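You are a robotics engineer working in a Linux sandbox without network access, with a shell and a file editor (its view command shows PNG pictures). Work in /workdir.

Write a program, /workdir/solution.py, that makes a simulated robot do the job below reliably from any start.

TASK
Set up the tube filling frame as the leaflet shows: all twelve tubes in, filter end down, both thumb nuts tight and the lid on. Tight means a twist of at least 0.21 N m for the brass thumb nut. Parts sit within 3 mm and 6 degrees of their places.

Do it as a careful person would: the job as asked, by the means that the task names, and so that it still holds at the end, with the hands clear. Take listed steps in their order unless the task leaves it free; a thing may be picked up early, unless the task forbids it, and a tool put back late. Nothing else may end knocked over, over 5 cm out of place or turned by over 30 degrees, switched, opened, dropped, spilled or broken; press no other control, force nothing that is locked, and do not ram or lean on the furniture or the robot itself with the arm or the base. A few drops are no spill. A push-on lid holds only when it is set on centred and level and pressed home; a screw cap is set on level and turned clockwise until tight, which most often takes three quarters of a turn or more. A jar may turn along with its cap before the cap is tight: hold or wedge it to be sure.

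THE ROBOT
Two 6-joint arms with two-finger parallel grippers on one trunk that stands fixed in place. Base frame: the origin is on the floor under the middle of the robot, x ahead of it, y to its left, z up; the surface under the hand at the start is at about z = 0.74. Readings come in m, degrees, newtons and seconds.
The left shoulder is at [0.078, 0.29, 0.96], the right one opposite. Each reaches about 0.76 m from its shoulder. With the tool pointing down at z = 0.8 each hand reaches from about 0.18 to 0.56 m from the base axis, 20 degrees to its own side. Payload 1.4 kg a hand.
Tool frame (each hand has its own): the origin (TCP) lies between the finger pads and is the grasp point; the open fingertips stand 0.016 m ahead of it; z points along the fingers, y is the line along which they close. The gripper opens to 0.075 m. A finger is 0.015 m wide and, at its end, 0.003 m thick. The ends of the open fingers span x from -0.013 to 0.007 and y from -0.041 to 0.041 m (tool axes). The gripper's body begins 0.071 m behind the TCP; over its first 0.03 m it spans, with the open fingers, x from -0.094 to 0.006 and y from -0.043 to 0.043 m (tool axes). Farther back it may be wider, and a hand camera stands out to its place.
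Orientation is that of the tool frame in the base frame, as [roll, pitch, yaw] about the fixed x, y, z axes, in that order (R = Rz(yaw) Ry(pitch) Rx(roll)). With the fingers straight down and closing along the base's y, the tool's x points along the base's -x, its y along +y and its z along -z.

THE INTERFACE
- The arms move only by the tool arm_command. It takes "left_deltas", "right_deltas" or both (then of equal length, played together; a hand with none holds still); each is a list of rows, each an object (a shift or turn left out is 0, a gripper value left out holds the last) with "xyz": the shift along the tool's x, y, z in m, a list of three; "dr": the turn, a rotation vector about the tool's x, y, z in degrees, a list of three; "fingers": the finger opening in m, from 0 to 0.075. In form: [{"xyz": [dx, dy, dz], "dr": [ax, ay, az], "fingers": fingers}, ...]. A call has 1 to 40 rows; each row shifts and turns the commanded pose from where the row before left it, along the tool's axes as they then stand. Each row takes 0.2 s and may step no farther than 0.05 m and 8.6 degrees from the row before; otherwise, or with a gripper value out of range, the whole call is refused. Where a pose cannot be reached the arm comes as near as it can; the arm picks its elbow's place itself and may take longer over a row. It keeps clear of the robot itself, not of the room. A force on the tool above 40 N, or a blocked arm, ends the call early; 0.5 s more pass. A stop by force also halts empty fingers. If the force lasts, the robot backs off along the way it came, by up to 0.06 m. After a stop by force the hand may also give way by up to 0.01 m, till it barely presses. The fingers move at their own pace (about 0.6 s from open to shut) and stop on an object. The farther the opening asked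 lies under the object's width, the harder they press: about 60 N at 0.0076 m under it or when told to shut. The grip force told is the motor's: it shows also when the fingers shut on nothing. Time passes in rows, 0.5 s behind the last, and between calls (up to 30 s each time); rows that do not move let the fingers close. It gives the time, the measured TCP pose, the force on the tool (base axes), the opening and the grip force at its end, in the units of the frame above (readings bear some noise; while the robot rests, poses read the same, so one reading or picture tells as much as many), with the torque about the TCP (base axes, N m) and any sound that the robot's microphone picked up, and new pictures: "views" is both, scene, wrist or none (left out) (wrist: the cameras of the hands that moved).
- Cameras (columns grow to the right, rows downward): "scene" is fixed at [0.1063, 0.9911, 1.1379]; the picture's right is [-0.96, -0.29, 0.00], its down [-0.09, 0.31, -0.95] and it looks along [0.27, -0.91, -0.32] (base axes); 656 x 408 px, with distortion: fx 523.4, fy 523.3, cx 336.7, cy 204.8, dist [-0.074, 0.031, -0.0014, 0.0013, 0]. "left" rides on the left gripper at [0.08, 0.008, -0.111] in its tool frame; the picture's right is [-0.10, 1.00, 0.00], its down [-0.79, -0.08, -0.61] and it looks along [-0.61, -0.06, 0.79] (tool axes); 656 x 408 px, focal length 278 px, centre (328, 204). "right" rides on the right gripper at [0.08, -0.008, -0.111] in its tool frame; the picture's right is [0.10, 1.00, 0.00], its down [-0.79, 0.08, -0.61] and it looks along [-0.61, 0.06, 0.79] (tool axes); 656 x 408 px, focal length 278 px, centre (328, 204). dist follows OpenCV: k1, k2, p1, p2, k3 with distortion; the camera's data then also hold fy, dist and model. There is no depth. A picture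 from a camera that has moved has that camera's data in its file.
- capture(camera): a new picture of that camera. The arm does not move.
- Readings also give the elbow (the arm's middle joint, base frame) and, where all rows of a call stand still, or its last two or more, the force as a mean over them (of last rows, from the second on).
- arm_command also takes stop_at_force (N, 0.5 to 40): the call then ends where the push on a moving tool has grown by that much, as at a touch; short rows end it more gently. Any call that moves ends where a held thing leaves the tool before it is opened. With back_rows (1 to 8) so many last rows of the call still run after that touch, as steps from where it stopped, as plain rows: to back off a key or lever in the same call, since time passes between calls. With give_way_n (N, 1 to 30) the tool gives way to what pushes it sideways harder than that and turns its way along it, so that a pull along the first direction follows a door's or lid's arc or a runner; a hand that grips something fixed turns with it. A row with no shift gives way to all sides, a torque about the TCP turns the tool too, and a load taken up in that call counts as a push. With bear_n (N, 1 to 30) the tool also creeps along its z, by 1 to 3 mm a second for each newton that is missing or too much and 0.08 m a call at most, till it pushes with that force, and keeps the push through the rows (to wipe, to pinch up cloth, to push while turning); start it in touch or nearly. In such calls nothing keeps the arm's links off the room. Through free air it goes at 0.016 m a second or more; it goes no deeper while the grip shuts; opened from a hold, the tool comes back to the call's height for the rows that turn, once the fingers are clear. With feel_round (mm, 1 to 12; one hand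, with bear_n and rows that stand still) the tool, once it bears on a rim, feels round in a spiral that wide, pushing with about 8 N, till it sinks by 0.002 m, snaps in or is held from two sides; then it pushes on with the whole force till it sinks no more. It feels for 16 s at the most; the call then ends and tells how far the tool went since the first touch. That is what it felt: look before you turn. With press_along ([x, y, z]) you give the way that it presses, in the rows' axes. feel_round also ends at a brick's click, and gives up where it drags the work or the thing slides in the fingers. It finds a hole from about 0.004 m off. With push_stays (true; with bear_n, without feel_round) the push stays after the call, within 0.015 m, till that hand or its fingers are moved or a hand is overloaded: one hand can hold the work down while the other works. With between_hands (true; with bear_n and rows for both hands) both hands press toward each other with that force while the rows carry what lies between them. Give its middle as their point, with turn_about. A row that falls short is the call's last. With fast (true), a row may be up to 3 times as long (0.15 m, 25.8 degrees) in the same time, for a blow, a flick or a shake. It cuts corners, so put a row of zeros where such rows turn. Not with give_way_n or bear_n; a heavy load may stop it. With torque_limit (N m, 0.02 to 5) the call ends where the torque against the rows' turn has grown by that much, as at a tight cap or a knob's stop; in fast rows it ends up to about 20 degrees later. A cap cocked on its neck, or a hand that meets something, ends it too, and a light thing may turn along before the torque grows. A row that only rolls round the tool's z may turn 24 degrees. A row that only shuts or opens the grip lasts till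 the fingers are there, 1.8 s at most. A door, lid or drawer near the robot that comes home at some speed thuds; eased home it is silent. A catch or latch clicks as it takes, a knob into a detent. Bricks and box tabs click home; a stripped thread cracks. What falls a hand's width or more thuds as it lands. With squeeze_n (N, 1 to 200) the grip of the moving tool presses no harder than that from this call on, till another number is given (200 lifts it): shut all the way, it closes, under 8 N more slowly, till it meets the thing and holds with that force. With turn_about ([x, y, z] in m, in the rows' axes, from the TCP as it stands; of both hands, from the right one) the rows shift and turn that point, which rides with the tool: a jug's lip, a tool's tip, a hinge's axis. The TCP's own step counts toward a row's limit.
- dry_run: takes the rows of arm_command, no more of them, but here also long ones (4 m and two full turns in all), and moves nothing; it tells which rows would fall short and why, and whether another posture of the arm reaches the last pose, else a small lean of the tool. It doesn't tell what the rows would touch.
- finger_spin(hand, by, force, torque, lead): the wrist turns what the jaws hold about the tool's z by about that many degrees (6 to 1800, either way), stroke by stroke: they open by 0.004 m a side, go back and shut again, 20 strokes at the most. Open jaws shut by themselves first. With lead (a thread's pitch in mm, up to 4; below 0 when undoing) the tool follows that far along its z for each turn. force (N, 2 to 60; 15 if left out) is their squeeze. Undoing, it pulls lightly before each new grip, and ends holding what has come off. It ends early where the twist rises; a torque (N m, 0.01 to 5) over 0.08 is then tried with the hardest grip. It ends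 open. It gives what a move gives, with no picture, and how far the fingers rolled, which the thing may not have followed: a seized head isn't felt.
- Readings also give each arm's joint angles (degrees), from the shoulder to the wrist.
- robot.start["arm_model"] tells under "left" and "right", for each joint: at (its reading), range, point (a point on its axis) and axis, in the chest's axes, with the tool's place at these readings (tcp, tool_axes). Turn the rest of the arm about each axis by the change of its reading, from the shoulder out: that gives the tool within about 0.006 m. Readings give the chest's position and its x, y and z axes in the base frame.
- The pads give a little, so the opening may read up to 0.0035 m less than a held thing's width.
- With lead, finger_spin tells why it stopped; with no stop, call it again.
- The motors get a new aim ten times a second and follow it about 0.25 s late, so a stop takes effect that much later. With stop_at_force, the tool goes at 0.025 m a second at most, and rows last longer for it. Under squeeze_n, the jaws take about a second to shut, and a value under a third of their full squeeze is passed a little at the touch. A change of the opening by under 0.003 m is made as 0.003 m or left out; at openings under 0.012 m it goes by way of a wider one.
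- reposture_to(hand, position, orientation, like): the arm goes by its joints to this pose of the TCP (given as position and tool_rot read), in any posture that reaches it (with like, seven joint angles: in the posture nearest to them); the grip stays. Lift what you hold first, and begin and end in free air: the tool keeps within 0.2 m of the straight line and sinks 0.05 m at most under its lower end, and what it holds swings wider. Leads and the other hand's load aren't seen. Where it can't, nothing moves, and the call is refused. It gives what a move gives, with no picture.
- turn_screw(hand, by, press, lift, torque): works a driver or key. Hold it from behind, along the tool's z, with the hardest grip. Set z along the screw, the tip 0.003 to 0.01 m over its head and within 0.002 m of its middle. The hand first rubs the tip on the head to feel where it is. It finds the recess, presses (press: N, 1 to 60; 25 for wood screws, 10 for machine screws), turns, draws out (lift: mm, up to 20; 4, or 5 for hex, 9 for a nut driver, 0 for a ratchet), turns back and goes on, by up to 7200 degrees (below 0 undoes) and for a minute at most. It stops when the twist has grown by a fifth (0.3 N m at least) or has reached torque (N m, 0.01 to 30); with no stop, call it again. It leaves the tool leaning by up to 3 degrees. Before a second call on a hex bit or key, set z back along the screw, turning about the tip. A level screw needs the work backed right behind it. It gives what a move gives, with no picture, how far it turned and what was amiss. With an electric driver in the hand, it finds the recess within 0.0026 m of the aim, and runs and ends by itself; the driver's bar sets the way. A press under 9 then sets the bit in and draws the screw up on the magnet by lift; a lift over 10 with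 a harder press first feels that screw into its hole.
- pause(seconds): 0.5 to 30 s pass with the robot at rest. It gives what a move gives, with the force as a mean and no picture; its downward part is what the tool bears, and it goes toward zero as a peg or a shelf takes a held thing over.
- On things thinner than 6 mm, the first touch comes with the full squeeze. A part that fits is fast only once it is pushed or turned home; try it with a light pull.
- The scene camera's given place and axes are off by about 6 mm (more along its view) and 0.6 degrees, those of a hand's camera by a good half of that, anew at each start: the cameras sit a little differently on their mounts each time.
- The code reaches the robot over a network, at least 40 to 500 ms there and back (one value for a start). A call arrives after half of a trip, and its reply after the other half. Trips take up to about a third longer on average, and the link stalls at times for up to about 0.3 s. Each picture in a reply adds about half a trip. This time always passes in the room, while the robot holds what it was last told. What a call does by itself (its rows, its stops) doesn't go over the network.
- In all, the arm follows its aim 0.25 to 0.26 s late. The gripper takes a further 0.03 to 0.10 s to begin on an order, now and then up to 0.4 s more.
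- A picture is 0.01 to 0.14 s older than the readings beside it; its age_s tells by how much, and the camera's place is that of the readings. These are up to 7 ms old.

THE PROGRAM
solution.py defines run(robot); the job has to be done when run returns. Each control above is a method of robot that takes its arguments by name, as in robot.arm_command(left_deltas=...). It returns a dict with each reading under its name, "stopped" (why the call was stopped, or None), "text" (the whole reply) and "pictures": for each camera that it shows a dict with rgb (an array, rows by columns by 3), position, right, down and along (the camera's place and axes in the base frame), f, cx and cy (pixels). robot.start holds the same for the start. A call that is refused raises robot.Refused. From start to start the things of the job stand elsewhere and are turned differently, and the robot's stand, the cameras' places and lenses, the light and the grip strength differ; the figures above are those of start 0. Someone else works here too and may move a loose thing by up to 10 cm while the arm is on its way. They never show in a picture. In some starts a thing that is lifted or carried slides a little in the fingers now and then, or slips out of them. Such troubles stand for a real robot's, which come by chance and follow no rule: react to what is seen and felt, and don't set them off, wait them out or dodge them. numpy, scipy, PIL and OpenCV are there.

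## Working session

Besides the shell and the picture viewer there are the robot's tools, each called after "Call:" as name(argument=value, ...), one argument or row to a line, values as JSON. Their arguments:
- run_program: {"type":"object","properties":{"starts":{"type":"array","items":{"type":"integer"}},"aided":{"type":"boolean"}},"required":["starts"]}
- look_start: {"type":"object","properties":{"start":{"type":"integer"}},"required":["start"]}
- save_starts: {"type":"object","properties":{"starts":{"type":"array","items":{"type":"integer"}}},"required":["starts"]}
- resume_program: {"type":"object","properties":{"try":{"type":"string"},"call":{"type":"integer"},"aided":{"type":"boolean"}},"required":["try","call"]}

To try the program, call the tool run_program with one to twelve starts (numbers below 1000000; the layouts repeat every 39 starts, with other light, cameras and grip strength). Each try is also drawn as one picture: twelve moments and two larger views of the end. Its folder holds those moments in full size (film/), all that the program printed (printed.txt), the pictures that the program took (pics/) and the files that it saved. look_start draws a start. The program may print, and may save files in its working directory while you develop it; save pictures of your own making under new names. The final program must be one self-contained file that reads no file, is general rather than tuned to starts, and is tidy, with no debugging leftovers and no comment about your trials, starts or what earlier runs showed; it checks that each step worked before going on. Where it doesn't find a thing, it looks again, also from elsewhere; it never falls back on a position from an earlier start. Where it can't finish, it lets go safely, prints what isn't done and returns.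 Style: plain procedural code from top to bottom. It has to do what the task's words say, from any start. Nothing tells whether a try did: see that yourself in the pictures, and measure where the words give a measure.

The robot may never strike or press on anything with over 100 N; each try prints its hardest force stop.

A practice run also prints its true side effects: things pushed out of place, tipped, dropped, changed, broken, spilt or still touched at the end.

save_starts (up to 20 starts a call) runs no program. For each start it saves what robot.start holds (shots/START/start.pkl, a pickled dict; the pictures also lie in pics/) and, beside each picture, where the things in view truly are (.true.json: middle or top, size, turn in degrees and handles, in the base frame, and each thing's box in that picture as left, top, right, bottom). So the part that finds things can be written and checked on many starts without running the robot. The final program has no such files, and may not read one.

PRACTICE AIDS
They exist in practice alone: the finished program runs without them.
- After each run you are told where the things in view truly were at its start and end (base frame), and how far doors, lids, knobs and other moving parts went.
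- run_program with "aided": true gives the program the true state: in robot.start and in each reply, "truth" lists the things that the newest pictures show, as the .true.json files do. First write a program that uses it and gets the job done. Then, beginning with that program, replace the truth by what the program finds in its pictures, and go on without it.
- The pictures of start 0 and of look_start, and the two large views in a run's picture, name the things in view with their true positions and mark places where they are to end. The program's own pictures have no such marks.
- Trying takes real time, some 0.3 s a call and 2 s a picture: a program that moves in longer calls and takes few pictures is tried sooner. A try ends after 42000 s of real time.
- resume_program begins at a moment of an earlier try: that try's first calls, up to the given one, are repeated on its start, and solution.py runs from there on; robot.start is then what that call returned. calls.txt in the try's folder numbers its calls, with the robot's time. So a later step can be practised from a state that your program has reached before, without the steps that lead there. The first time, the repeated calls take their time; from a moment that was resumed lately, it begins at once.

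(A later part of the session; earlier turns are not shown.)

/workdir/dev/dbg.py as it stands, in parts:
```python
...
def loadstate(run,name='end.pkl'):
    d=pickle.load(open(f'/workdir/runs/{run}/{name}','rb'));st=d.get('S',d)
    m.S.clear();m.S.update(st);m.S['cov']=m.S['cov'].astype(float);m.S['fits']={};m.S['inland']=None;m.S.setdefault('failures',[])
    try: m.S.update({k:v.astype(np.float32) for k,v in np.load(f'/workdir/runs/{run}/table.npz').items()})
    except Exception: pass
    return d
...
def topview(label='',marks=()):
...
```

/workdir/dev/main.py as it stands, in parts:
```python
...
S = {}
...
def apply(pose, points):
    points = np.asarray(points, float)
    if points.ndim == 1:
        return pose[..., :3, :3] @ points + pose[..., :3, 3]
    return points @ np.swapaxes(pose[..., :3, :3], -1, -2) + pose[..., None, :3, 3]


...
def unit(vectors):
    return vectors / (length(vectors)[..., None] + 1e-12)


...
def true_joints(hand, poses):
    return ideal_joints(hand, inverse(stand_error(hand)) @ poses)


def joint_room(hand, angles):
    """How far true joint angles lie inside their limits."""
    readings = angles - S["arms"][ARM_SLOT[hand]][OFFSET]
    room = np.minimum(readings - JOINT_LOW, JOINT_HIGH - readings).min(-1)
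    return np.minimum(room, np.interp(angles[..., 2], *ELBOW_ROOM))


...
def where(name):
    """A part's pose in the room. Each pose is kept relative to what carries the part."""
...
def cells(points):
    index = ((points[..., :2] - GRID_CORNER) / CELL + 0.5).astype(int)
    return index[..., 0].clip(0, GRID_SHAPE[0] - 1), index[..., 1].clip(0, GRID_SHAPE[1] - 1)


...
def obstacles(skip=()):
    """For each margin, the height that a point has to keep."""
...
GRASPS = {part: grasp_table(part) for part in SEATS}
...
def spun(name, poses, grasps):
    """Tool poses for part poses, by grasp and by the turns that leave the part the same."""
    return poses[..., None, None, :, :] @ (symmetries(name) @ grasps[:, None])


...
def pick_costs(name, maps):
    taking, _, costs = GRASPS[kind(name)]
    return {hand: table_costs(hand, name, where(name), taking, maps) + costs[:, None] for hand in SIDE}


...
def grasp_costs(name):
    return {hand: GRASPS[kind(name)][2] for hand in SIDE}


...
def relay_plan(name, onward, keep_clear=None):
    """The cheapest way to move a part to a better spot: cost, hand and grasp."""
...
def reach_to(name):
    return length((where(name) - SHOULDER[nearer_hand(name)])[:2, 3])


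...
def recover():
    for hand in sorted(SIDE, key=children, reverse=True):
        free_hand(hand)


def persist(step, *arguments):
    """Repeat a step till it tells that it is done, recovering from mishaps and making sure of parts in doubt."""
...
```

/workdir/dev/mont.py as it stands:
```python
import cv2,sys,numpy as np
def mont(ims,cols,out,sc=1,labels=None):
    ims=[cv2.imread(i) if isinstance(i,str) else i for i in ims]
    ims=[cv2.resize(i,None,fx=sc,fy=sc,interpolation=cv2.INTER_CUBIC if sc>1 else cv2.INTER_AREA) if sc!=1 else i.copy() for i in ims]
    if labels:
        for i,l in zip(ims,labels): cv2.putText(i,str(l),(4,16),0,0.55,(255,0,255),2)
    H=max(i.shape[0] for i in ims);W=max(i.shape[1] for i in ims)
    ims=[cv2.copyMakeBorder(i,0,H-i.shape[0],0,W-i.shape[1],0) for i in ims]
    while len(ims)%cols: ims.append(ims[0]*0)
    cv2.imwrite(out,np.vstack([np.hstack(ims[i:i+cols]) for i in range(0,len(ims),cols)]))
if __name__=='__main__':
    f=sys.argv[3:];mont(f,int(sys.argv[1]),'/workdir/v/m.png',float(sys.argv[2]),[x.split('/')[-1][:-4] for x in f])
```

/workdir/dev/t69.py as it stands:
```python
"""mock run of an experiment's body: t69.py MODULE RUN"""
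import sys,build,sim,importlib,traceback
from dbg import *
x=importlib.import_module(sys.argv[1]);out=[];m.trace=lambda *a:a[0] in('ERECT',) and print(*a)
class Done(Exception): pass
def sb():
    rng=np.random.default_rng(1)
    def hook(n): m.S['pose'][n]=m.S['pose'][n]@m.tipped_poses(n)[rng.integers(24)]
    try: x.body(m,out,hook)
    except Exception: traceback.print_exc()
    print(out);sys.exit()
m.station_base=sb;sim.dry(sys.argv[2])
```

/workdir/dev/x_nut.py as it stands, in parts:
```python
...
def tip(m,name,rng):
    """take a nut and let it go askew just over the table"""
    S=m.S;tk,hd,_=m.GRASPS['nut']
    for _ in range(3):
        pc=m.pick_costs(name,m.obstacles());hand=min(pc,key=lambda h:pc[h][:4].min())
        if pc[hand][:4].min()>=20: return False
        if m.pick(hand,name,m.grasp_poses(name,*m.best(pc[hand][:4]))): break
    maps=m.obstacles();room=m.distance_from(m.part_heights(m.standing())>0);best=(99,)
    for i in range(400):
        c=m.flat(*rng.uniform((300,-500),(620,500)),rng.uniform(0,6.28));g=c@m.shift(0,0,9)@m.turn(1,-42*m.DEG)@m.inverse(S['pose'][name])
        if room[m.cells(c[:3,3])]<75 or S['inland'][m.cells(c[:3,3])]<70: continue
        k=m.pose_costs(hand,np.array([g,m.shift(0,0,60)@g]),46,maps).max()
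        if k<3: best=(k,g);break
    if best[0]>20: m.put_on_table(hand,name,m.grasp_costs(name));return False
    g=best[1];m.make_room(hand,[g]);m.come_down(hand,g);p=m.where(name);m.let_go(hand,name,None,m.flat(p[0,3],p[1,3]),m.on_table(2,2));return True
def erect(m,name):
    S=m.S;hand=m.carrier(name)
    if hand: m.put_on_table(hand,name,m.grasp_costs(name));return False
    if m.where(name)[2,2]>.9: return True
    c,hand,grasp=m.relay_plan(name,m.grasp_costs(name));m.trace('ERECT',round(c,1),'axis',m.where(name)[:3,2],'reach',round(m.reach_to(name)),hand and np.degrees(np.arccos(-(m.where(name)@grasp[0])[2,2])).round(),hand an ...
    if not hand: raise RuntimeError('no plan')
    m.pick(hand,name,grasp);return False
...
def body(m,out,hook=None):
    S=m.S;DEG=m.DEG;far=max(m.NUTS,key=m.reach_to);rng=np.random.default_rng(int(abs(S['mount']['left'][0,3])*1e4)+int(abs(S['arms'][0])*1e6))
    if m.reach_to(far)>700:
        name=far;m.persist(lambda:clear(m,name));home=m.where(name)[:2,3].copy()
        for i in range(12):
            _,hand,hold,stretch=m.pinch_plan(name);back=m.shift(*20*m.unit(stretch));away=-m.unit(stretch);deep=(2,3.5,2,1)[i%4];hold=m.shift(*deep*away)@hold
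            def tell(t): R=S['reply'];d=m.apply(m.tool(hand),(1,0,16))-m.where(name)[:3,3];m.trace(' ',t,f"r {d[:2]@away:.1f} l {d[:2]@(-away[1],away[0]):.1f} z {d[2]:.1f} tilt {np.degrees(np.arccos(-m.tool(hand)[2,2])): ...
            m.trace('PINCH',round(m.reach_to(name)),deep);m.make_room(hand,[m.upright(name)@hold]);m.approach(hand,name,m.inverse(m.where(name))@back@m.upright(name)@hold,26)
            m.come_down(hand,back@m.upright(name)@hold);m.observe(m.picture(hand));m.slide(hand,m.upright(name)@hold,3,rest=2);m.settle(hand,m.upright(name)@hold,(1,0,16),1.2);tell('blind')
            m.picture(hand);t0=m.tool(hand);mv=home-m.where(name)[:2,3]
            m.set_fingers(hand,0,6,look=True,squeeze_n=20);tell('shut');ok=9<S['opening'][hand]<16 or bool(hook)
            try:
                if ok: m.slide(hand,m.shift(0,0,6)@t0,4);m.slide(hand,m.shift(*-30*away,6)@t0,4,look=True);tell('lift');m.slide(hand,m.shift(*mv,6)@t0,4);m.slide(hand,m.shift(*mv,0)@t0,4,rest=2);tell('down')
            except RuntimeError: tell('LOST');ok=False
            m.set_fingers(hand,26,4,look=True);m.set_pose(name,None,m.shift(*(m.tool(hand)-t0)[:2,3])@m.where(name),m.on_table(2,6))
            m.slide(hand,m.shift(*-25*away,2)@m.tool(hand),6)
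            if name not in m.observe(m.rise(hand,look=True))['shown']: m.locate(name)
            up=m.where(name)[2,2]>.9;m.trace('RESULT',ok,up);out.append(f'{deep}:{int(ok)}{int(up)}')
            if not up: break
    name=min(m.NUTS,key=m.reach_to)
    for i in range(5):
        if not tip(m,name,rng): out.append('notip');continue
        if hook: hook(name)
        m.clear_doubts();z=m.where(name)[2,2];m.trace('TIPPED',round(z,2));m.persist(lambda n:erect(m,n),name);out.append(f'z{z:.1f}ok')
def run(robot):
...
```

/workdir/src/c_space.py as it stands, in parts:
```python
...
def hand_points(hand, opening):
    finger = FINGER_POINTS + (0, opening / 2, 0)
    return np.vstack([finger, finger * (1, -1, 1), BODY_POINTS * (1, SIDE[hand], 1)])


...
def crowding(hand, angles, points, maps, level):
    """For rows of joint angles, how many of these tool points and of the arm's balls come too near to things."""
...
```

```bash
cd /workdir/dev; export PYTHONPATH=.:$PYTHONPATH; python3 - <<'E'
s=open('x_nut.py').read()
s=s.replace("for i in range(400):","for i in range(3000):").replace("<75 or S['inland'][m.cells(c[:3,3])]<70","<65 or S['inland'][m.cells(c[:3,3])]<55 or abs((m.unit(c[:2,3]-m.SHOULDER[hand][:2,3])@c[:2,0])-.6)>.6").replace("if k<3:","if k<5:")
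s=s.replace("""m.persist(lambda n:erect(m,n),name);out.append(f'z{z:.1f}ok')""","""out.append(f'z{z:.1f}')
        try: m.persist(lambda n:erect(m,n),name);out.append('ok')
        except RuntimeError as e:
            out.append(str(e)[:20]);m.recover();name=[n for n in m.NUTS if n!=name][0]
            if name not in S['pose'] or m.where(name)[2,2]<.9 or m.reach_to(name)>680: break""")
open('x_nut.py','w').write(s)
E
timeout 550 python3 t69.py x_nut 042_start254 2>&1 | tail -20
```

```text
ERECT inf axis [ 0.8 -0.5  0.3] reach 501 None None
ERECT inf axis [ 0.8 -0.5  0.3] reach 501 None None
ERECT inf axis [ 0.8 -0.5  0.3] reach 501 None None
ERECT inf axis [ 0.8 -0.5  0.3] reach 501 None None
ERECT inf axis [ 0.8 -0.5  0.3] reach 501 None None
ERECT inf axis [ 0.8 -0.5  0.3] reach 501 None None
['2:11', '3.5:11', '2:11', '1:11', '2:11', '3.5:11', '2:11', '1:11', '2:11', '3.5:11', '2:11', '1:11', 'z0.3', 'no plan']
```

Call:
run_program(
  starts=[449,488,527,566],
  aided=true,
)

```text
start 449: the program ran to its end; ended at 323 s after 134 calls; force stops 0; side effects: none; picture: runs/043_start449/film.png
truly, at the start (base frame, m): filling frame base middle [0.613, 0.108, 0.816], turned -174.0 degrees; red rubber pad middle [0.657, 0.412, 0.744], turned 106.0 degrees; white tube block middle [0.547, 0.213, 0.755], turned 179.0 degrees; cork-tipped tube middle [0.464, 0.492, 0.796], turned -76.0 degrees; cork-tipped tube middle [0.472, 0.461, 0.796], turned -76.0 degrees; cork-tipped tube middle [0.48, 0.43, 0.796], turned -76.0 degrees; cork-tipped tube middle [0.488, 0.399, 0.796], turned -76.0 degrees; cork-tipped tube middle [0.496, 0.368, 0.796], turned -76.0 degrees; cork-tipped tube middle [0.504, 0.337, 0.796], turned -76.0 degrees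; cork-tipped tube middle [0.429, 0.483, 0.796], turned -76.0 degrees; cork-tipped tube middle [0.437, 0.452, 0.796], turned -76.0 degrees; cork-tipped tube middle [0.445, 0.421, 0.796], turned -76.0 degrees; cork-tipped tube middle [0.453, 0.39, 0.796], turned -76.0 degrees; cork-tipped tube middle [0.461, 0.359, 0.796], turned -76.0 degrees; cork-tipped tube middle [0.469, 0.328, 0.796], turned -76.0 degrees; black sleeve middle [0.419, 0.071, 0.775], turned -29.0 degrees
truly, at the end (base frame, m): filling frame base middle [0.613, 0.108, 0.816], turned -174.0 degrees; red rubber pad middle [0.657, 0.412, 0.744], turned 106.0 degrees; white tube block middle [0.547, 0.213, 0.755], turned 179.0 degrees; cork-tipped tube middle [0.464, 0.492, 0.796], turned -76.0 degrees; cork-tipped tube middle [0.472, 0.461, 0.796], turned -76.0 degrees; cork-tipped tube middle [0.48, 0.43, 0.796], turned -76.0 degrees; cork-tipped tube middle [0.488, 0.399, 0.796], turned -76.0 degrees; cork-tipped tube middle [0.496, 0.368, 0.796], turned -76.0 degrees; cork-tipped tube middle [0.504, 0.337, 0.796], turned -76.0 degrees; cork-tipped tube middle [0.429, 0.483, 0.796], turned -76.0 degrees; cork-tipped tube middle [0.437, 0.452, 0.796], turned -76.0 degrees; cork-tipped tube middle [0.445, 0.421, 0.796], turned -76.0 degrees; cork-tipped tube middle [0.453, 0.39, 0.796], turned -76.0 degrees; cork-tipped tube middle [0.461, 0.359, 0.796], turned -76.0 degrees; cork-tipped tube middle [0.469, 0.328, 0.796], turned -76.0 degrees; black sleeve middle [0.419, 0.071, 0.775], turned -29.0 degrees
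2:11 3.5:10 z0.3 no plan

start 488: the program ran to its end; ended at 517 s after 209 calls; force stops 0; side effects: none; picture: runs/043_start488/film.png
truly, at the start (base frame, m): filling frame base middle [0.613, 0.108, 0.816], turned -174.0 degrees; red rubber pad middle [0.657, 0.412, 0.744], turned 106.0 degrees; white tube block middle [0.547, 0.213, 0.755], turned 179.0 degrees; cork-tipped tube middle [0.464, 0.492, 0.796], turned -76.0 degrees; cork-tipped tube middle [0.472, 0.461, 0.796], turned -76.0 degrees; cork-tipped tube middle [0.48, 0.43, 0.796], turned -76.0 degrees; cork-tipped tube middle [0.488, 0.399, 0.796], turned -76.0 degrees; cork-tipped tube middle [0.496, 0.368, 0.796], turned -76.0 degrees; cork-tipped tube middle [0.504, 0.337, 0.796], turned -76.0 degrees; cork-tipped tube middle [0.429, 0.483, 0.796], turned -76.0 degrees; cork-tipped tube middle [0.437, 0.452, 0.796], turned -76.0 degrees; cork-tipped tube middle [0.445, 0.421, 0.796], turned -76.0 degrees; cork-tipped tube middle [0.453, 0.39, 0.796], turned -76.0 degrees; cork-tipped tube middle [0.461, 0.359, 0.796], turned -76.0 degrees; cork-tipped tube middle [0.469, 0.328, 0.796], turned -76.0 degrees; black sleeve middle [0.419, 0.071, 0.775], turned -29.0 degrees
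truly, at the end (base frame, m): filling frame base middle [0.613, 0.108, 0.816], turned -174.0 degrees; red rubber pad middle [0.657, 0.412, 0.744], turned 106.0 degrees; white tube block middle [0.547, 0.213, 0.755], turned 179.0 degrees; cork-tipped tube middle [0.464, 0.492, 0.796], turned -76.0 degrees; cork-tipped tube middle [0.472, 0.461, 0.796], turned -76.0 degrees; cork-tipped tube middle [0.48, 0.43, 0.796], turned -76.0 degrees; cork-tipped tube middle [0.488, 0.399, 0.796], turned -76.0 degrees; cork-tipped tube middle [0.496, 0.368, 0.796], turned -76.0 degrees; cork-tipped tube middle [0.504, 0.337, 0.796], turned -76.0 degrees; cork-tipped tube middle [0.429, 0.483, 0.796], turned -76.0 degrees; cork-tipped tube middle [0.437, 0.452, 0.796], turned -76.0 degrees; cork-tipped tube middle [0.445, 0.421, 0.796], turned -76.0 degrees; cork-tipped tube middle [0.453, 0.39, 0.796], turned -76.0 degrees; cork-tipped tube middle [0.461, 0.359, 0.796], turned -76.0 degrees; cork-tipped tube middle [0.469, 0.328, 0.796], turned -76.0 degrees; black sleeve middle [0.419, 0.071, 0.775], turned -29.0 degrees
2:11 3.5:11 2:11 1:10 z0.0 ok z1.0 ok notip z0.3 no plan

start 527: the program ran to its end; ended at 308 s after 136 calls; force stops 0; side effects: none; picture: runs/043_start527/film.png
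truly, at the start (base frame, m): filling frame base middle [0.613, 0.108, 0.816], turned -174.0 degrees; red rubber pad middle [0.657, 0.412, 0.744], turned 106.0 degrees; white tube block middle [0.547, 0.213, 0.755], turned 179.0 degrees; cork-tipped tube middle [0.464, 0.492, 0.796], turned -76.0 degrees; cork-tipped tube middle [0.472, 0.461, 0.796], turned -76.0 degrees; cork-tipped tube middle [0.48, 0.43, 0.796], turned -76.0 degrees; cork-tipped tube middle [0.488, 0.399, 0.796], turned -76.0 degrees; cork-tipped tube middle [0.496, 0.368, 0.796], turned -76.0 degrees; cork-tipped tube middle [0.504, 0.337, 0.796], turned -76.0 degrees; cork-tipped tube middle [0.429, 0.483, 0.796], turned -76.0 degrees; cork-tipped tube middle [0.437, 0.452, 0.796], turned -76.0 degrees; cork-tipped tube middle [0.445, 0.421, 0.796], turned -76.0 degrees; cork-tipped tube middle [0.453, 0.39, 0.796], turned -76.0 degrees; cork-tipped tube middle [0.461, 0.359, 0.796], turned -76.0 degrees; cork-tipped tube middle [0.469, 0.328, 0.796], turned -76.0 degrees; black sleeve middle [0.419, 0.071, 0.775], turned -29.0 degrees
truly, at the end (base frame, m): filling frame base middle [0.613, 0.108, 0.816], turned -174.0 degrees; red rubber pad middle [0.657, 0.412, 0.744], turned 106.0 degrees; white tube block middle [0.547, 0.213, 0.755], turned 179.0 degrees; cork-tipped tube middle [0.464, 0.492, 0.796], turned -76.0 degrees; cork-tipped tube middle [0.472, 0.461, 0.796], turned -76.0 degrees; cork-tipped tube middle [0.48, 0.43, 0.796], turned -76.0 degrees; cork-tipped tube middle [0.488, 0.399, 0.796], turned -76.0 degrees; cork-tipped tube middle [0.496, 0.368, 0.796], turned -76.0 degrees; cork-tipped tube middle [0.504, 0.337, 0.796], turned -76.0 degrees; cork-tipped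 tube middle [0.429, 0.483, 0.796], turned -76.0 degrees; cork-tipped tube middle [0.437, 0.452, 0.796], turned -76.0 degrees; cork-tipped tube middle [0.445, 0.421, 0.796], turned -76.0 degrees; cork-tipped tube middle [0.453, 0.39, 0.796], turned -76.0 degrees; cork-tipped tube middle [0.461, 0.359, 0.796], turned -76.0 degrees; cork-tipped tube middle [0.469, 0.328, 0.796], turned -76.0 degrees; black sleeve middle [0.419, 0.071, 0.775], turned -29.0 degrees
2:11 3.5:11 2:10 z-0.0 no plan

start 566: the program ran to its end; ended at 862 s after 388 calls; force stops 0; side effects: none; picture: runs/043_start566/film.png
truly, at the start (base frame, m): filling frame base middle [0.613, 0.108, 0.816], turned -174.0 degrees; red rubber pad middle [0.657, 0.412, 0.744], turned 106.0 degrees; white tube block middle [0.547, 0.213, 0.755], turned 179.0 degrees; cork-tipped tube middle [0.464, 0.492, 0.796], turned -76.0 degrees; cork-tipped tube middle [0.472, 0.461, 0.796], turned -76.0 degrees; cork-tipped tube middle [0.48, 0.43, 0.796], turned -76.0 degrees; cork-tipped tube middle [0.488, 0.399, 0.796], turned -76.0 degrees; cork-tipped tube middle [0.496, 0.368, 0.796], turned -76.0 degrees; cork-tipped tube middle [0.504, 0.337, 0.796], turned -76.0 degrees; cork-tipped tube middle [0.429, 0.484, 0.796], turned -76.0 degrees; cork-tipped tube middle [0.437, 0.453, 0.796], turned -76.0 degrees; cork-tipped tube middle [0.445, 0.422, 0.796], turned -76.0 degrees; cork-tipped tube middle [0.453, 0.391, 0.796], turned -76.0 degrees; cork-tipped tube middle [0.461, 0.36, 0.796], turned -76.0 degrees; cork-tipped tube middle [0.469, 0.329, 0.796], turned -76.0 degrees; black sleeve middle [0.419, 0.071, 0.775], turned -29.0 degrees
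truly, at the end (base frame, m): filling frame base middle [0.613, 0.108, 0.816], turned -174.0 degrees; red rubber pad middle [0.657, 0.412, 0.744], turned 106.0 degrees; white tube block middle [0.547, 0.213, 0.755], turned 179.0 degrees; cork-tipped tube middle [0.464, 0.492, 0.796], turned -76.0 degrees; cork-tipped tube middle [0.472, 0.461, 0.796], turned -76.0 degrees; cork-tipped tube middle [0.48, 0.43, 0.796], turned -76.0 degrees; cork-tipped tube middle [0.488, 0.399, 0.796], turned -76.0 degrees; cork-tipped tube middle [0.496, 0.368, 0.796], turned -76.0 degrees; cork-tipped tube middle [0.504, 0.337, 0.796], turned -76.0 degrees; cork-tipped tube middle [0.429, 0.484, 0.796], turned -76.0 degrees; cork-tipped tube middle [0.437, 0.453, 0.796], turned -76.0 degrees; cork-tipped tube middle [0.445, 0.422, 0.796], turned -76.0 degrees; cork-tipped tube middle [0.453, 0.391, 0.796], turned -76.0 degrees; cork-tipped tube middle [0.461, 0.36, 0.796], turned -76.0 degrees; cork-tipped tube middle [0.469, 0.329, 0.796], turned -76.0 degrees; black sleeve middle [0.419, 0.071, 0.775], turned -29.0 degrees
2:11 3.5:11 2:11 1:11 2:11 3.5:11 2:11 1:11 2:11 3.5:11 2:11 1:11 z0.3 ok z0.3 ok z0.3 ok notip notip
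```

```bash
cd /workdir; for s in 449 488 527; do echo == $s; grep -E "PINCH|blind|shut|lift|down|RESULT|LOST|ERECT|TIPPED|RAISE" runs/043_start$s/trace.txt | cut -c1-110 | awk '!s[$4 $5 $6 $7 $8 $9]++' | head -34; done; echo == 566; grep -E "PINCH|blind|shut|lift|down|RESULT|LOST|ERECT|TIPPED|RAISE" runs/043_start566/trace.txt | cut -c1-110 | sed -n '1,18p;73,100p'
```

```text
== 449
c23 p17 t92    RAISE stopped in row 7 (right hand): the held thing left the tool; the comma
c69 p31 t198  PINCH 723 2
c79 p34 t216    blind r -3.5 l 0.2 z 20.1 tilt 69 open 25.7
c81 p36 t219    shut r -2.6 l -1.0 z 21.5 tilt 69 open 12.2
c83 p37 t224    lift r -34.3 l 1.1 z 25.0 tilt 69 open 11.5
c85 p37 t228    down r -1.1 l -0.8 z 23.3 tilt 70 open 11.5
c88 p39 t234  RESULT True True
c88 p39 t234  PINCH 725 3.5
c94 p41 t244    blind r -2.4 l -0.5 z 17.9 tilt 69 open 25.6
c96 p43 t247    shut r -1.6 l -0.0 z 20.5 tilt 70 open 13.3
c98 p44 t252    lift r -32.0 l -0.8 z 25.8 tilt 70 open 11.7
c100 p44 t256    down r -2.2 l -2.9 z 23.1 tilt 70 open 11.7
c104 p47 t262  RESULT True False
c122 p52 t310  TIPPED 0.31
c122 p52 t310   ERECT inf axis [0.  0.9 0.3] reach 538 None None
c132 p52 t321   RAISE no plan
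== 488
c70 p28 t201  PINCH 718 2
c78 p30 t217    blind r -4.1 l 0.1 z 20.1 tilt 69 open 26.1
c80 p32 t220    shut r -3.1 l 0.2 z 21.3 tilt 70 open 12.6
c82 p33 t225    lift r -32.9 l 0.9 z 24.7 tilt 69 open 11.7
c84 p33 t229    down r -2.4 l -0.6 z 23.1 tilt 70 open 11.7
c87 p35 t236  RESULT True True
c87 p35 t236  PINCH 719 3.5
c92 p37 t245    blind r -2.1 l -0.5 z 21.9 tilt 70 open 25.5
c94 p39 t248    shut r -1.5 l -1.6 z 23.0 tilt 70 open 12.0
c96 p40 t252    lift r -33.0 l 1.3 z 25.1 tilt 69 open 11.7
c98 p40 t257    down r -1.6 l 0.6 z 23.8 tilt 70 open 11.7
c101 p42 t263  PINCH 720 2
c107 p44 t274    blind r -4.3 l -0.8 z 21.7 tilt 70 open 25.8
c109 p46 t277    shut r -3.4 l -1.1 z 22.3 tilt 70 open 12.6
c111 p47 t281    lift r -34.9 l 0.1 z 25.9 tilt 69 open 11.7
c113 p47 t286    down r -4.6 l -0.1 z 24.4 tilt 70 open 11.7
c116 p49 t292  PINCH 716 1
c124 p51 t304    blind r -5.4 l 0.7 z 18.5 tilt 69 open 25.8
c126 p53 t307    shut r -4.2 l -0.2 z 23.0 tilt 70 open 12.6
c128 p54 t312    lift r -35.8 l 3.3 z 24.9 tilt 69 open 11.7
c130 p54 t317    down r -0.6 l -0.5 z 23.5 tilt 70 open 11.7
c134 p57 t323  RESULT True False
c149 p60 t361  TIPPED 0.0
c149 p60 t361   ERECT 6.2 axis [-0.9  0.5  0. ] reach 484 48.0 42.0
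c174 p69 t432  TIPPED 1.0
c197 p76 t490  TIPPED 0.31
c197 p76 t490   ERECT inf axis [-0.7 -0.6  0.3] reach 397 None None
c207 p76 t513   RAISE no plan
== 527
c59 p26 t162  PINCH 718 2
c66 p28 t179    blind r -3.1 l 0.8 z 21.4 tilt 69 open 26.0
c68 p30 t181    shut r -3.1 l 0.5 z 22.1 tilt 70 open 12.2
c70 p31 t186    lift r -34.5 l -0.2 z 25.2 tilt 69 open 11.7
c72 p31 t190    down r -2.8 l 0.9 z 23.8 tilt 70 open 11.7
c75 p33 t196  RESULT True True
c75 p33 t196  PINCH 718 3.5
c80 p35 t205    blind r -1.8 l -0.0 z 21.1 tilt 70 open 25.7
c82 p37 t208    shut r -0.8 l 0.9 z 22.2 tilt 70 open 12.5
c84 p38 t213    lift r -31.8 l -0.7 z 25.5 tilt 69 open 11.7
c86 p38 t217    down r -0.6 l 0.8 z 23.8 tilt 70 open 11.7
c89 p40 t223  PINCH 720 2
c96 p42 t234    blind r -4.2 l -0.4 z 18.8 tilt 69 open 25.7
c98 p44 t237    shut r -2.1 l 0.6 z 22.7 tilt 70 open 12.2
c100 p45 t241    lift r -35.3 l -1.0 z 25.4 tilt 69 open 11.7
c102 p45 t246    down r -4.1 l -1.3 z 23.6 tilt 70 open 11.7
c106 p48 t252  RESULT True False
c124 p52 t295  TIPPED -0.0
c124 p52 t295   ERECT inf axis [-0.8  0.6 -0. ] reach 458 None None
c134 p52 t306   RAISE no plan
== 566
c94 p32 t242  PINCH 717 2
c101 p35 t261    blind r -3.5 l -0.9 z 21.3 tilt 70 open 25.8
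c103 p37 t264    shut r -2.8 l -2.0 z 21.9 tilt 70 open 12.6
c105 p38 t269    lift r -34.6 l -0.6 z 24.6 tilt 69 open 11.9
c107 p38 t273    down r -2.4 l -0.7 z 23.4 tilt 70 open 11.9
c110 p40 t279  RESULT True True
c110 p40 t279  PINCH 717 3.5
c117 p43 t290    blind r -2.4 l -0.0 z 20.4 tilt 69 open 25.8
c119 p45 t292    shut r -1.5 l -0.2 z 22.2 tilt 70 open 12.6
c121 p46 t297    lift r -32.4 l 0.7 z 24.8 tilt 69 open 11.9
c123 p46 t302    down r -1.6 l 2.5 z 23.8 tilt 70 open 11.9
c126 p48 t308  RESULT True True
c126 p48 t308  PINCH 719 2
c131 p50 t317    blind r -4.0 l -0.2 z 21.5 tilt 69 open 25.8
c133 p52 t320    shut r -2.9 l -0.1 z 23.5 tilt 70 open 12.2
c135 p53 t324    lift r -34.2 l -0.8 z 25.6 tilt 69 open 11.6
c137 p53 t329    down r -4.6 l 2.1 z 24.4 tilt 70 open 11.6
c140 p55 t335  RESULT True True
c293 p125 t626  TIPPED 0.31
c293 p125 t626   ERECT 4.9 axis [-0.4  0.9  0.3] reach 524 21.0 -56.0
c321 p134 t700  TIPPED 0.31
c321 p134 t700   ERECT 5.1 axis [-0.7 -0.6  0.3] reach 523 43.0 30.0
c349 p142 t772  TIPPED 0.31
c349 p142 t772   ERECT 3.0 axis [-0.1 -0.9  0.3] reach 562 34.0 -40.0
```

```bash
cd /workdir/dev; export PYTHONPATH=.:$PYTHONPATH; cat t65.py; grep -n "nut" ../runs/043_start449/trace.txt | sed -n 1,3p; python3 - <<'E'
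import cv2,numpy as np
rows=[]
for s,ns in ((449,(41,43,44,45,46)),(488,(51,53,54,55,56)),(527,(42,44,45,46,47)),(566,(43,45,46,47,48))):
    rows.append(np.hstack([cv2.resize(cv2.imread(f'/workdir/runs/043_start{s}/snap/{n:03d}.png')[110:270,230:430],None,fx=1.5,fy=1.5,interpolation=cv2.INTER_CUBIC) for n in ns]))
cv2.imwrite('/workdir/v/m.png',np.vstack(rows))
E
```

```text
"""overlays cropped about a part: t65.py RUN name scale half n.."""
import sys
from dbg import *
run,name,sc,half=sys.argv[1],sys.argv[2],float(sys.argv[3]),int(sys.argv[4]);ims=[]
for n in map(int,sys.argv[5:]):
    v=snap(run,n);m.picture=lambda h:{};p0=m.where(name)[:3,3];m.observe(v);im=overlay(v,sc)
    C=m.true_camera(v)[0];c=m.project(v,m.apply(m.inverse(C)@m.where(name),m.part_points(m.kind(name) and name).mean(0)[None]))[0]
    L=m.outline(v,name,m.inverse(C)@m.where(name),m.occluders(C))
    for u in L['pixels']: cv2.circle(im,tuple(np.int32(((u+.5)*sc-.5)*8)),8,(0,0,255),-1,cv2.LINE_AA,3)
    im=cv2.getRectSubPix(im,(int(2*half*sc),int(2*half*sc)),tuple(map(float,c*sc)));cv2.putText(im,f'{n} {v["shares"][name]}'[:9],(4,14),0,.5,(0,255,255),1);ims.append(im)
    print(n,v['hand'],p0,m.where(name)[:3,3],v['shares'][name],m.to_step(m.S['pose'][name])*np.r_[[57.3]*3,1,1,1])
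mont(ims,3,'/workdir/v/m.png')
37:c62 p28 t176    detect ({}) nut 1 [434.1 -18.8] 130 (<-15,0,9>,<-13,-7,9>,<-8,-13,9>,<-0,-15,9>)
41:c62 p28 t176     see r 5 bad: nut1 rack s1 t10 t11 t12 t4 t6 t8  held tray ok [ 629.4 -111.1   95.5]
43:c63 p29 t181    detect ({}) nut 2 [ 772.7 -198.8] 130 (<-15,0,9>,<-13,-7,9>,<-8,-13,9>,<-0,-15,9>)
```

View /workdir/v/m.png

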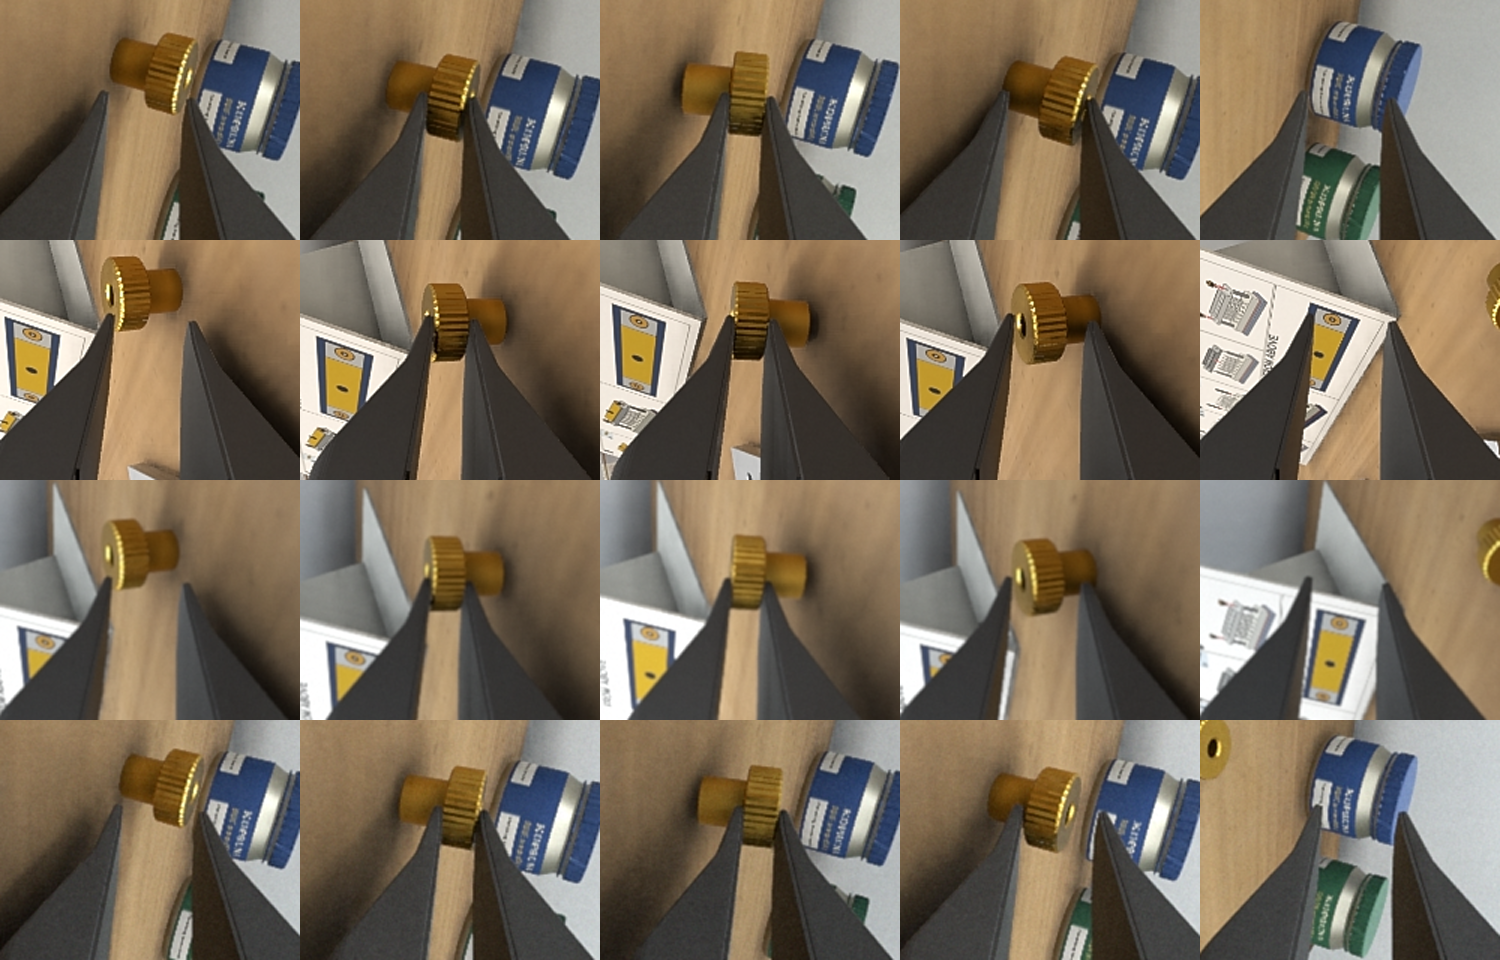

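```bash
cd /workdir/dev; export PYTHONPATH=.:$PYTHONPATH; cat > t71.py <<'E'
import sys,build
from dbg import *
ims=[]
for run in sys.argv[1:]:
    loadstate(run,'end.pkl');S=m.S;S.update(failures=[])
    for name in m.NUTS:
        w=m.where(name)
        if w[2,2]>.9: continue
        ok=lambda maps:{hh:''.join(str(int(x<20)) for x in v.min(1)) for hh,v in m.pick_costs(name,maps).items()}
        print(run,name,w[:3,3].round(),w[:3,2].round(1),round(m.reach_to(name)),ok(None),ok(m.obstacles()),m.relay_plan(name,m.grasp_costs(name))[:2])
    ims.append(topview(run))
mont(ims,3,'/workdir/v/m.png')
E
python3 t71.py 043_start449 043_start488 043_start527
```

```text
043_start449 nut 1 [552. -82.   9.] [0.  0.9 0.3] 538 {'left': '1111111111111', 'right': '0000001010011'} {'left': '0000000000000', 'right': '0000000000000'} (inf, None)
043_start449 nut 2 [ 775. -201.    8.] [-0.9 -0.1  0.3] 722 {'left': '0000000000000', 'right': '1111110000000'} {'left': '0000000000000', 'right': '0000000000000'} (inf, None)
043_start488 nut 1 [ 431. -442.    9.] [-0.7 -0.6  0.3] 397 {'left': '0000000000000', 'right': '1111111111111'} {'left': '0000000000000', 'right': '0000000110011'} (inf, None)
043_start488 nut 2 [ 766. -205.    8.] [-0.9 -0.3  0.3] 712 {'left': '0000000000000', 'right': '1111111000100'} {'left': '0000000000000', 'right': '0000000000000'} (inf, None)
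043_start527 nut 1 [ 510. -215.   14.] [-0.8  0.6 -0. ] 458 {'left': '1111111011111', 'right': '0111111111111'} {'left': '0000000000000', 'right': '0000000000000'} (inf, None)
043_start527 nut 2 [ 767. -201.    8.] [-0.9 -0.1  0.3] 714 {'left': '0000000000000', 'right': '1111110000000'} {'left': '0000000000000', 'right': '0000000000000'} (inf, None)
```

View /workdir/v/m.png

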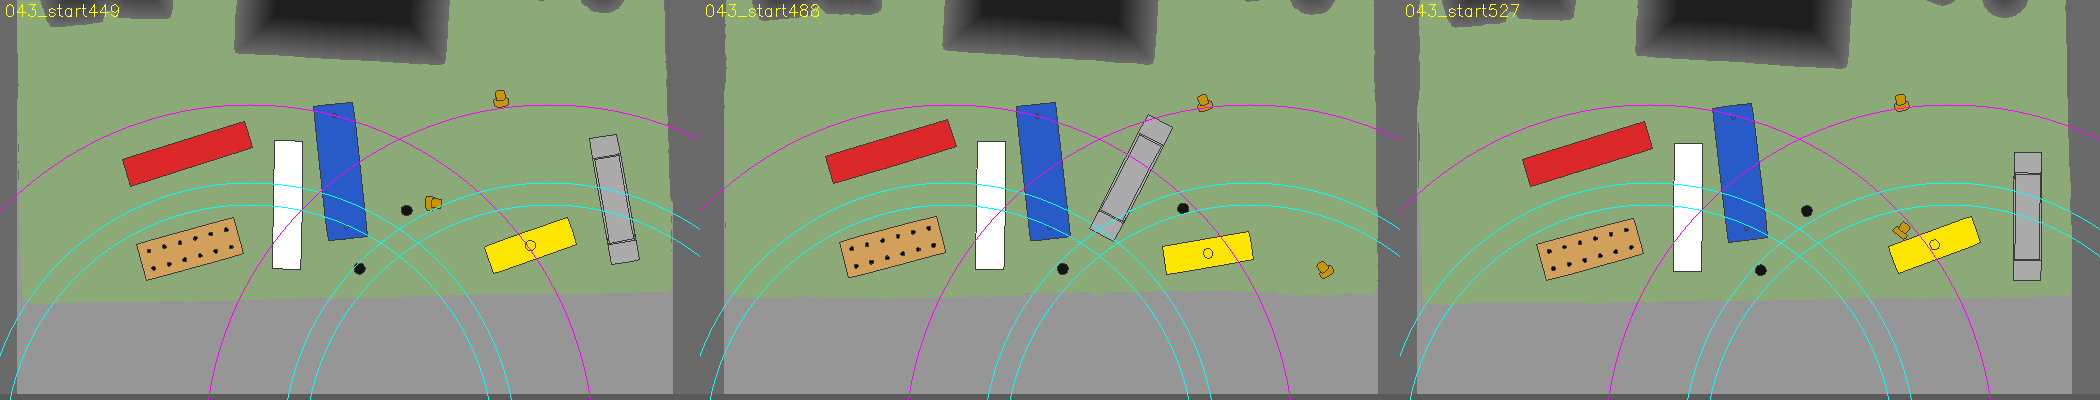

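```bash
cd /workdir/dev; export PYTHONPATH=.:$PYTHONPATH; cat > t72.py <<'E'
import sys,build
from dbg import *
loadstate('043_start488','end.pkl');S=m.S;S.update(failures=[]);name='nut 1'
w=m.where(name);print(w.round(2))
maps=m.obstacles()
for g in range(13):
    tools=m.spun(name,w,m.GRASPS['nut'][0])[g];i=np.argsort(abs(tools[:,2,1])+(tools[:,2,2]>0))[:1];t=tools[i]
    a=m.true_joints('right',t);pts=m.apply(t[0],m.hand_points('right',46))
    print(g,i,t[0,:3,2].round(2),t[0,2,1].round(2),(m.joint_room('right',a)/m.DEG).round(),m.crowding('right',a,m.hand_points('right',46),maps,0),pts[:,2].min().round(1))
E
python3 t72.py; grep -n "def crowding" -A22 ../src/c_space.py; grep -n "def obstacles" -A22 ../src/c_space.py
```

```text
[[  -0.25    0.62   -0.75  430.63]
 [  -0.19   -0.78   -0.59 -441.76]
 [  -0.95    0.      0.31    8.6 ]
 [   0.      0.      0.      1.  ]]
0 [12] [ 0.75  0.59 -0.31] -0.0 [14.] [116] -45.2
1 [12] [ 0.78  0.61 -0.14] -0.0 [4.] [159] -68.2
2 [0] [ 0.62  0.49 -0.62] 0.0 [16.] [200] -17.9
3 [0] [ 0.52  0.41 -0.75] 0.0 [14.] [79] 0.9
4 [0] [ 0.41  0.33 -0.85] 0.0 [11.] [47] 8.5
5 [0] [ 0.3   0.24 -0.92] 0.0 [8.] [24] 8.4
6 [0] [ 0.21  0.17 -0.96] 0.0 [6.] [16] 8.4
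7 [12] [ 0.02  0.02 -1.  ] -0.0 [39.] [0] 7.7
8 [12] [ 0.23  0.18 -0.96] -0.0 [50.] [2] 6.8
9 [12] [ 0.39  0.31 -0.87] -0.0 [49.] [21] 6.6
10 [12] [ 0.52  0.41 -0.75] -0.0 [45.] [37] 6.7
11 [0] [ 0.11  0.08 -0.99] 0.0 [2.] [6] 8.1
12 [0] [-0.06 -0.05 -1.  ] 0.0 [-3.] [0] 7.7
118:def crowding(hand, angles, points, maps, level):
119-    """For rows of joint angles, how many of these tool points and of the arm's balls come too near to things."""
120-    places = apply(tool_poses(hand, angles).astype(np.float32), points)
121-    centres = balls(hand, angles)[:, :len(ARM_BALLS)]
122-    lower = np.where((points[:, 2] < -10) & (level == 0), 4, 0)
123-    at_shoulder = (length(places[..., :2] - SHOULDER[hand][:2, 3]) < 95) & (places[..., 2] < 290)
124-    return ((at_shoulder | (places[..., 2] - lower < maps[level][cells(places)])).sum(1)
125-            + (centres[..., 2] < maps[3][cells(centres)]).sum(1))
126-
127-
128-def arm_gap(hand, angles):
129-    """For rows of joint angles, the gap to the other arm and to what that carries."""
130-    other = OTHER[hand]
131-    held = [apply(where(name), part_points(name)[::9]) for name in children(other)]
132-    centres = np.vstack([balls(other, angles_now(other))] + held)
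133-    radii = np.r_[BALL_RADII, np.zeros(len(centres) - len(BALL_RADII))]
134-    return (length(balls(hand, angles)[:, :, None] - centres) - BALL_RADII[:, None] - radii).min((1, 2))
135-
136-
137-def line(start, end, step=3 * DEG):
138-    return np.linspace(start, end, 2 + int(abs(end - start).max() / step))
139-
140-
95:def obstacles(skip=()):
96-    """For each margin, the height that a point has to keep."""
97-    heights, maps, reached = np.maximum(S["ground"], part_heights(standing(skip))), [], 0
98-    disc = np.hypot(*np.indices((5, 5)) - 2) < 2.3
99-    for sideways, upward in MARGINS:
100-        heights, reached = cv2.dilate(heights, disc.astype(np.uint8), iterations=(sideways - reached) // 4), sideways
101-        maps.append(np.maximum(heights, SMALL_PARTS_TOP * (sideways == 24)) + upward)
102-    return maps
103-
104-
105-def balls(hand, angles):
106-    centres = [arm_balls(hand, angles), apply(link_frames(hand, angles)[6], HAND_BALLS[:, :3])]
107-    return apply(stand_error(hand), np.concatenate(centres, -2))
108-
109-
110-def tool_poses(hand, angles):
111-    return stand_error(hand) @ link_frames(hand, angles)[6]
112-
113-
114-def angles_now(hand):
115-    return true_joints(hand, tool(hand))
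116-
117-
```

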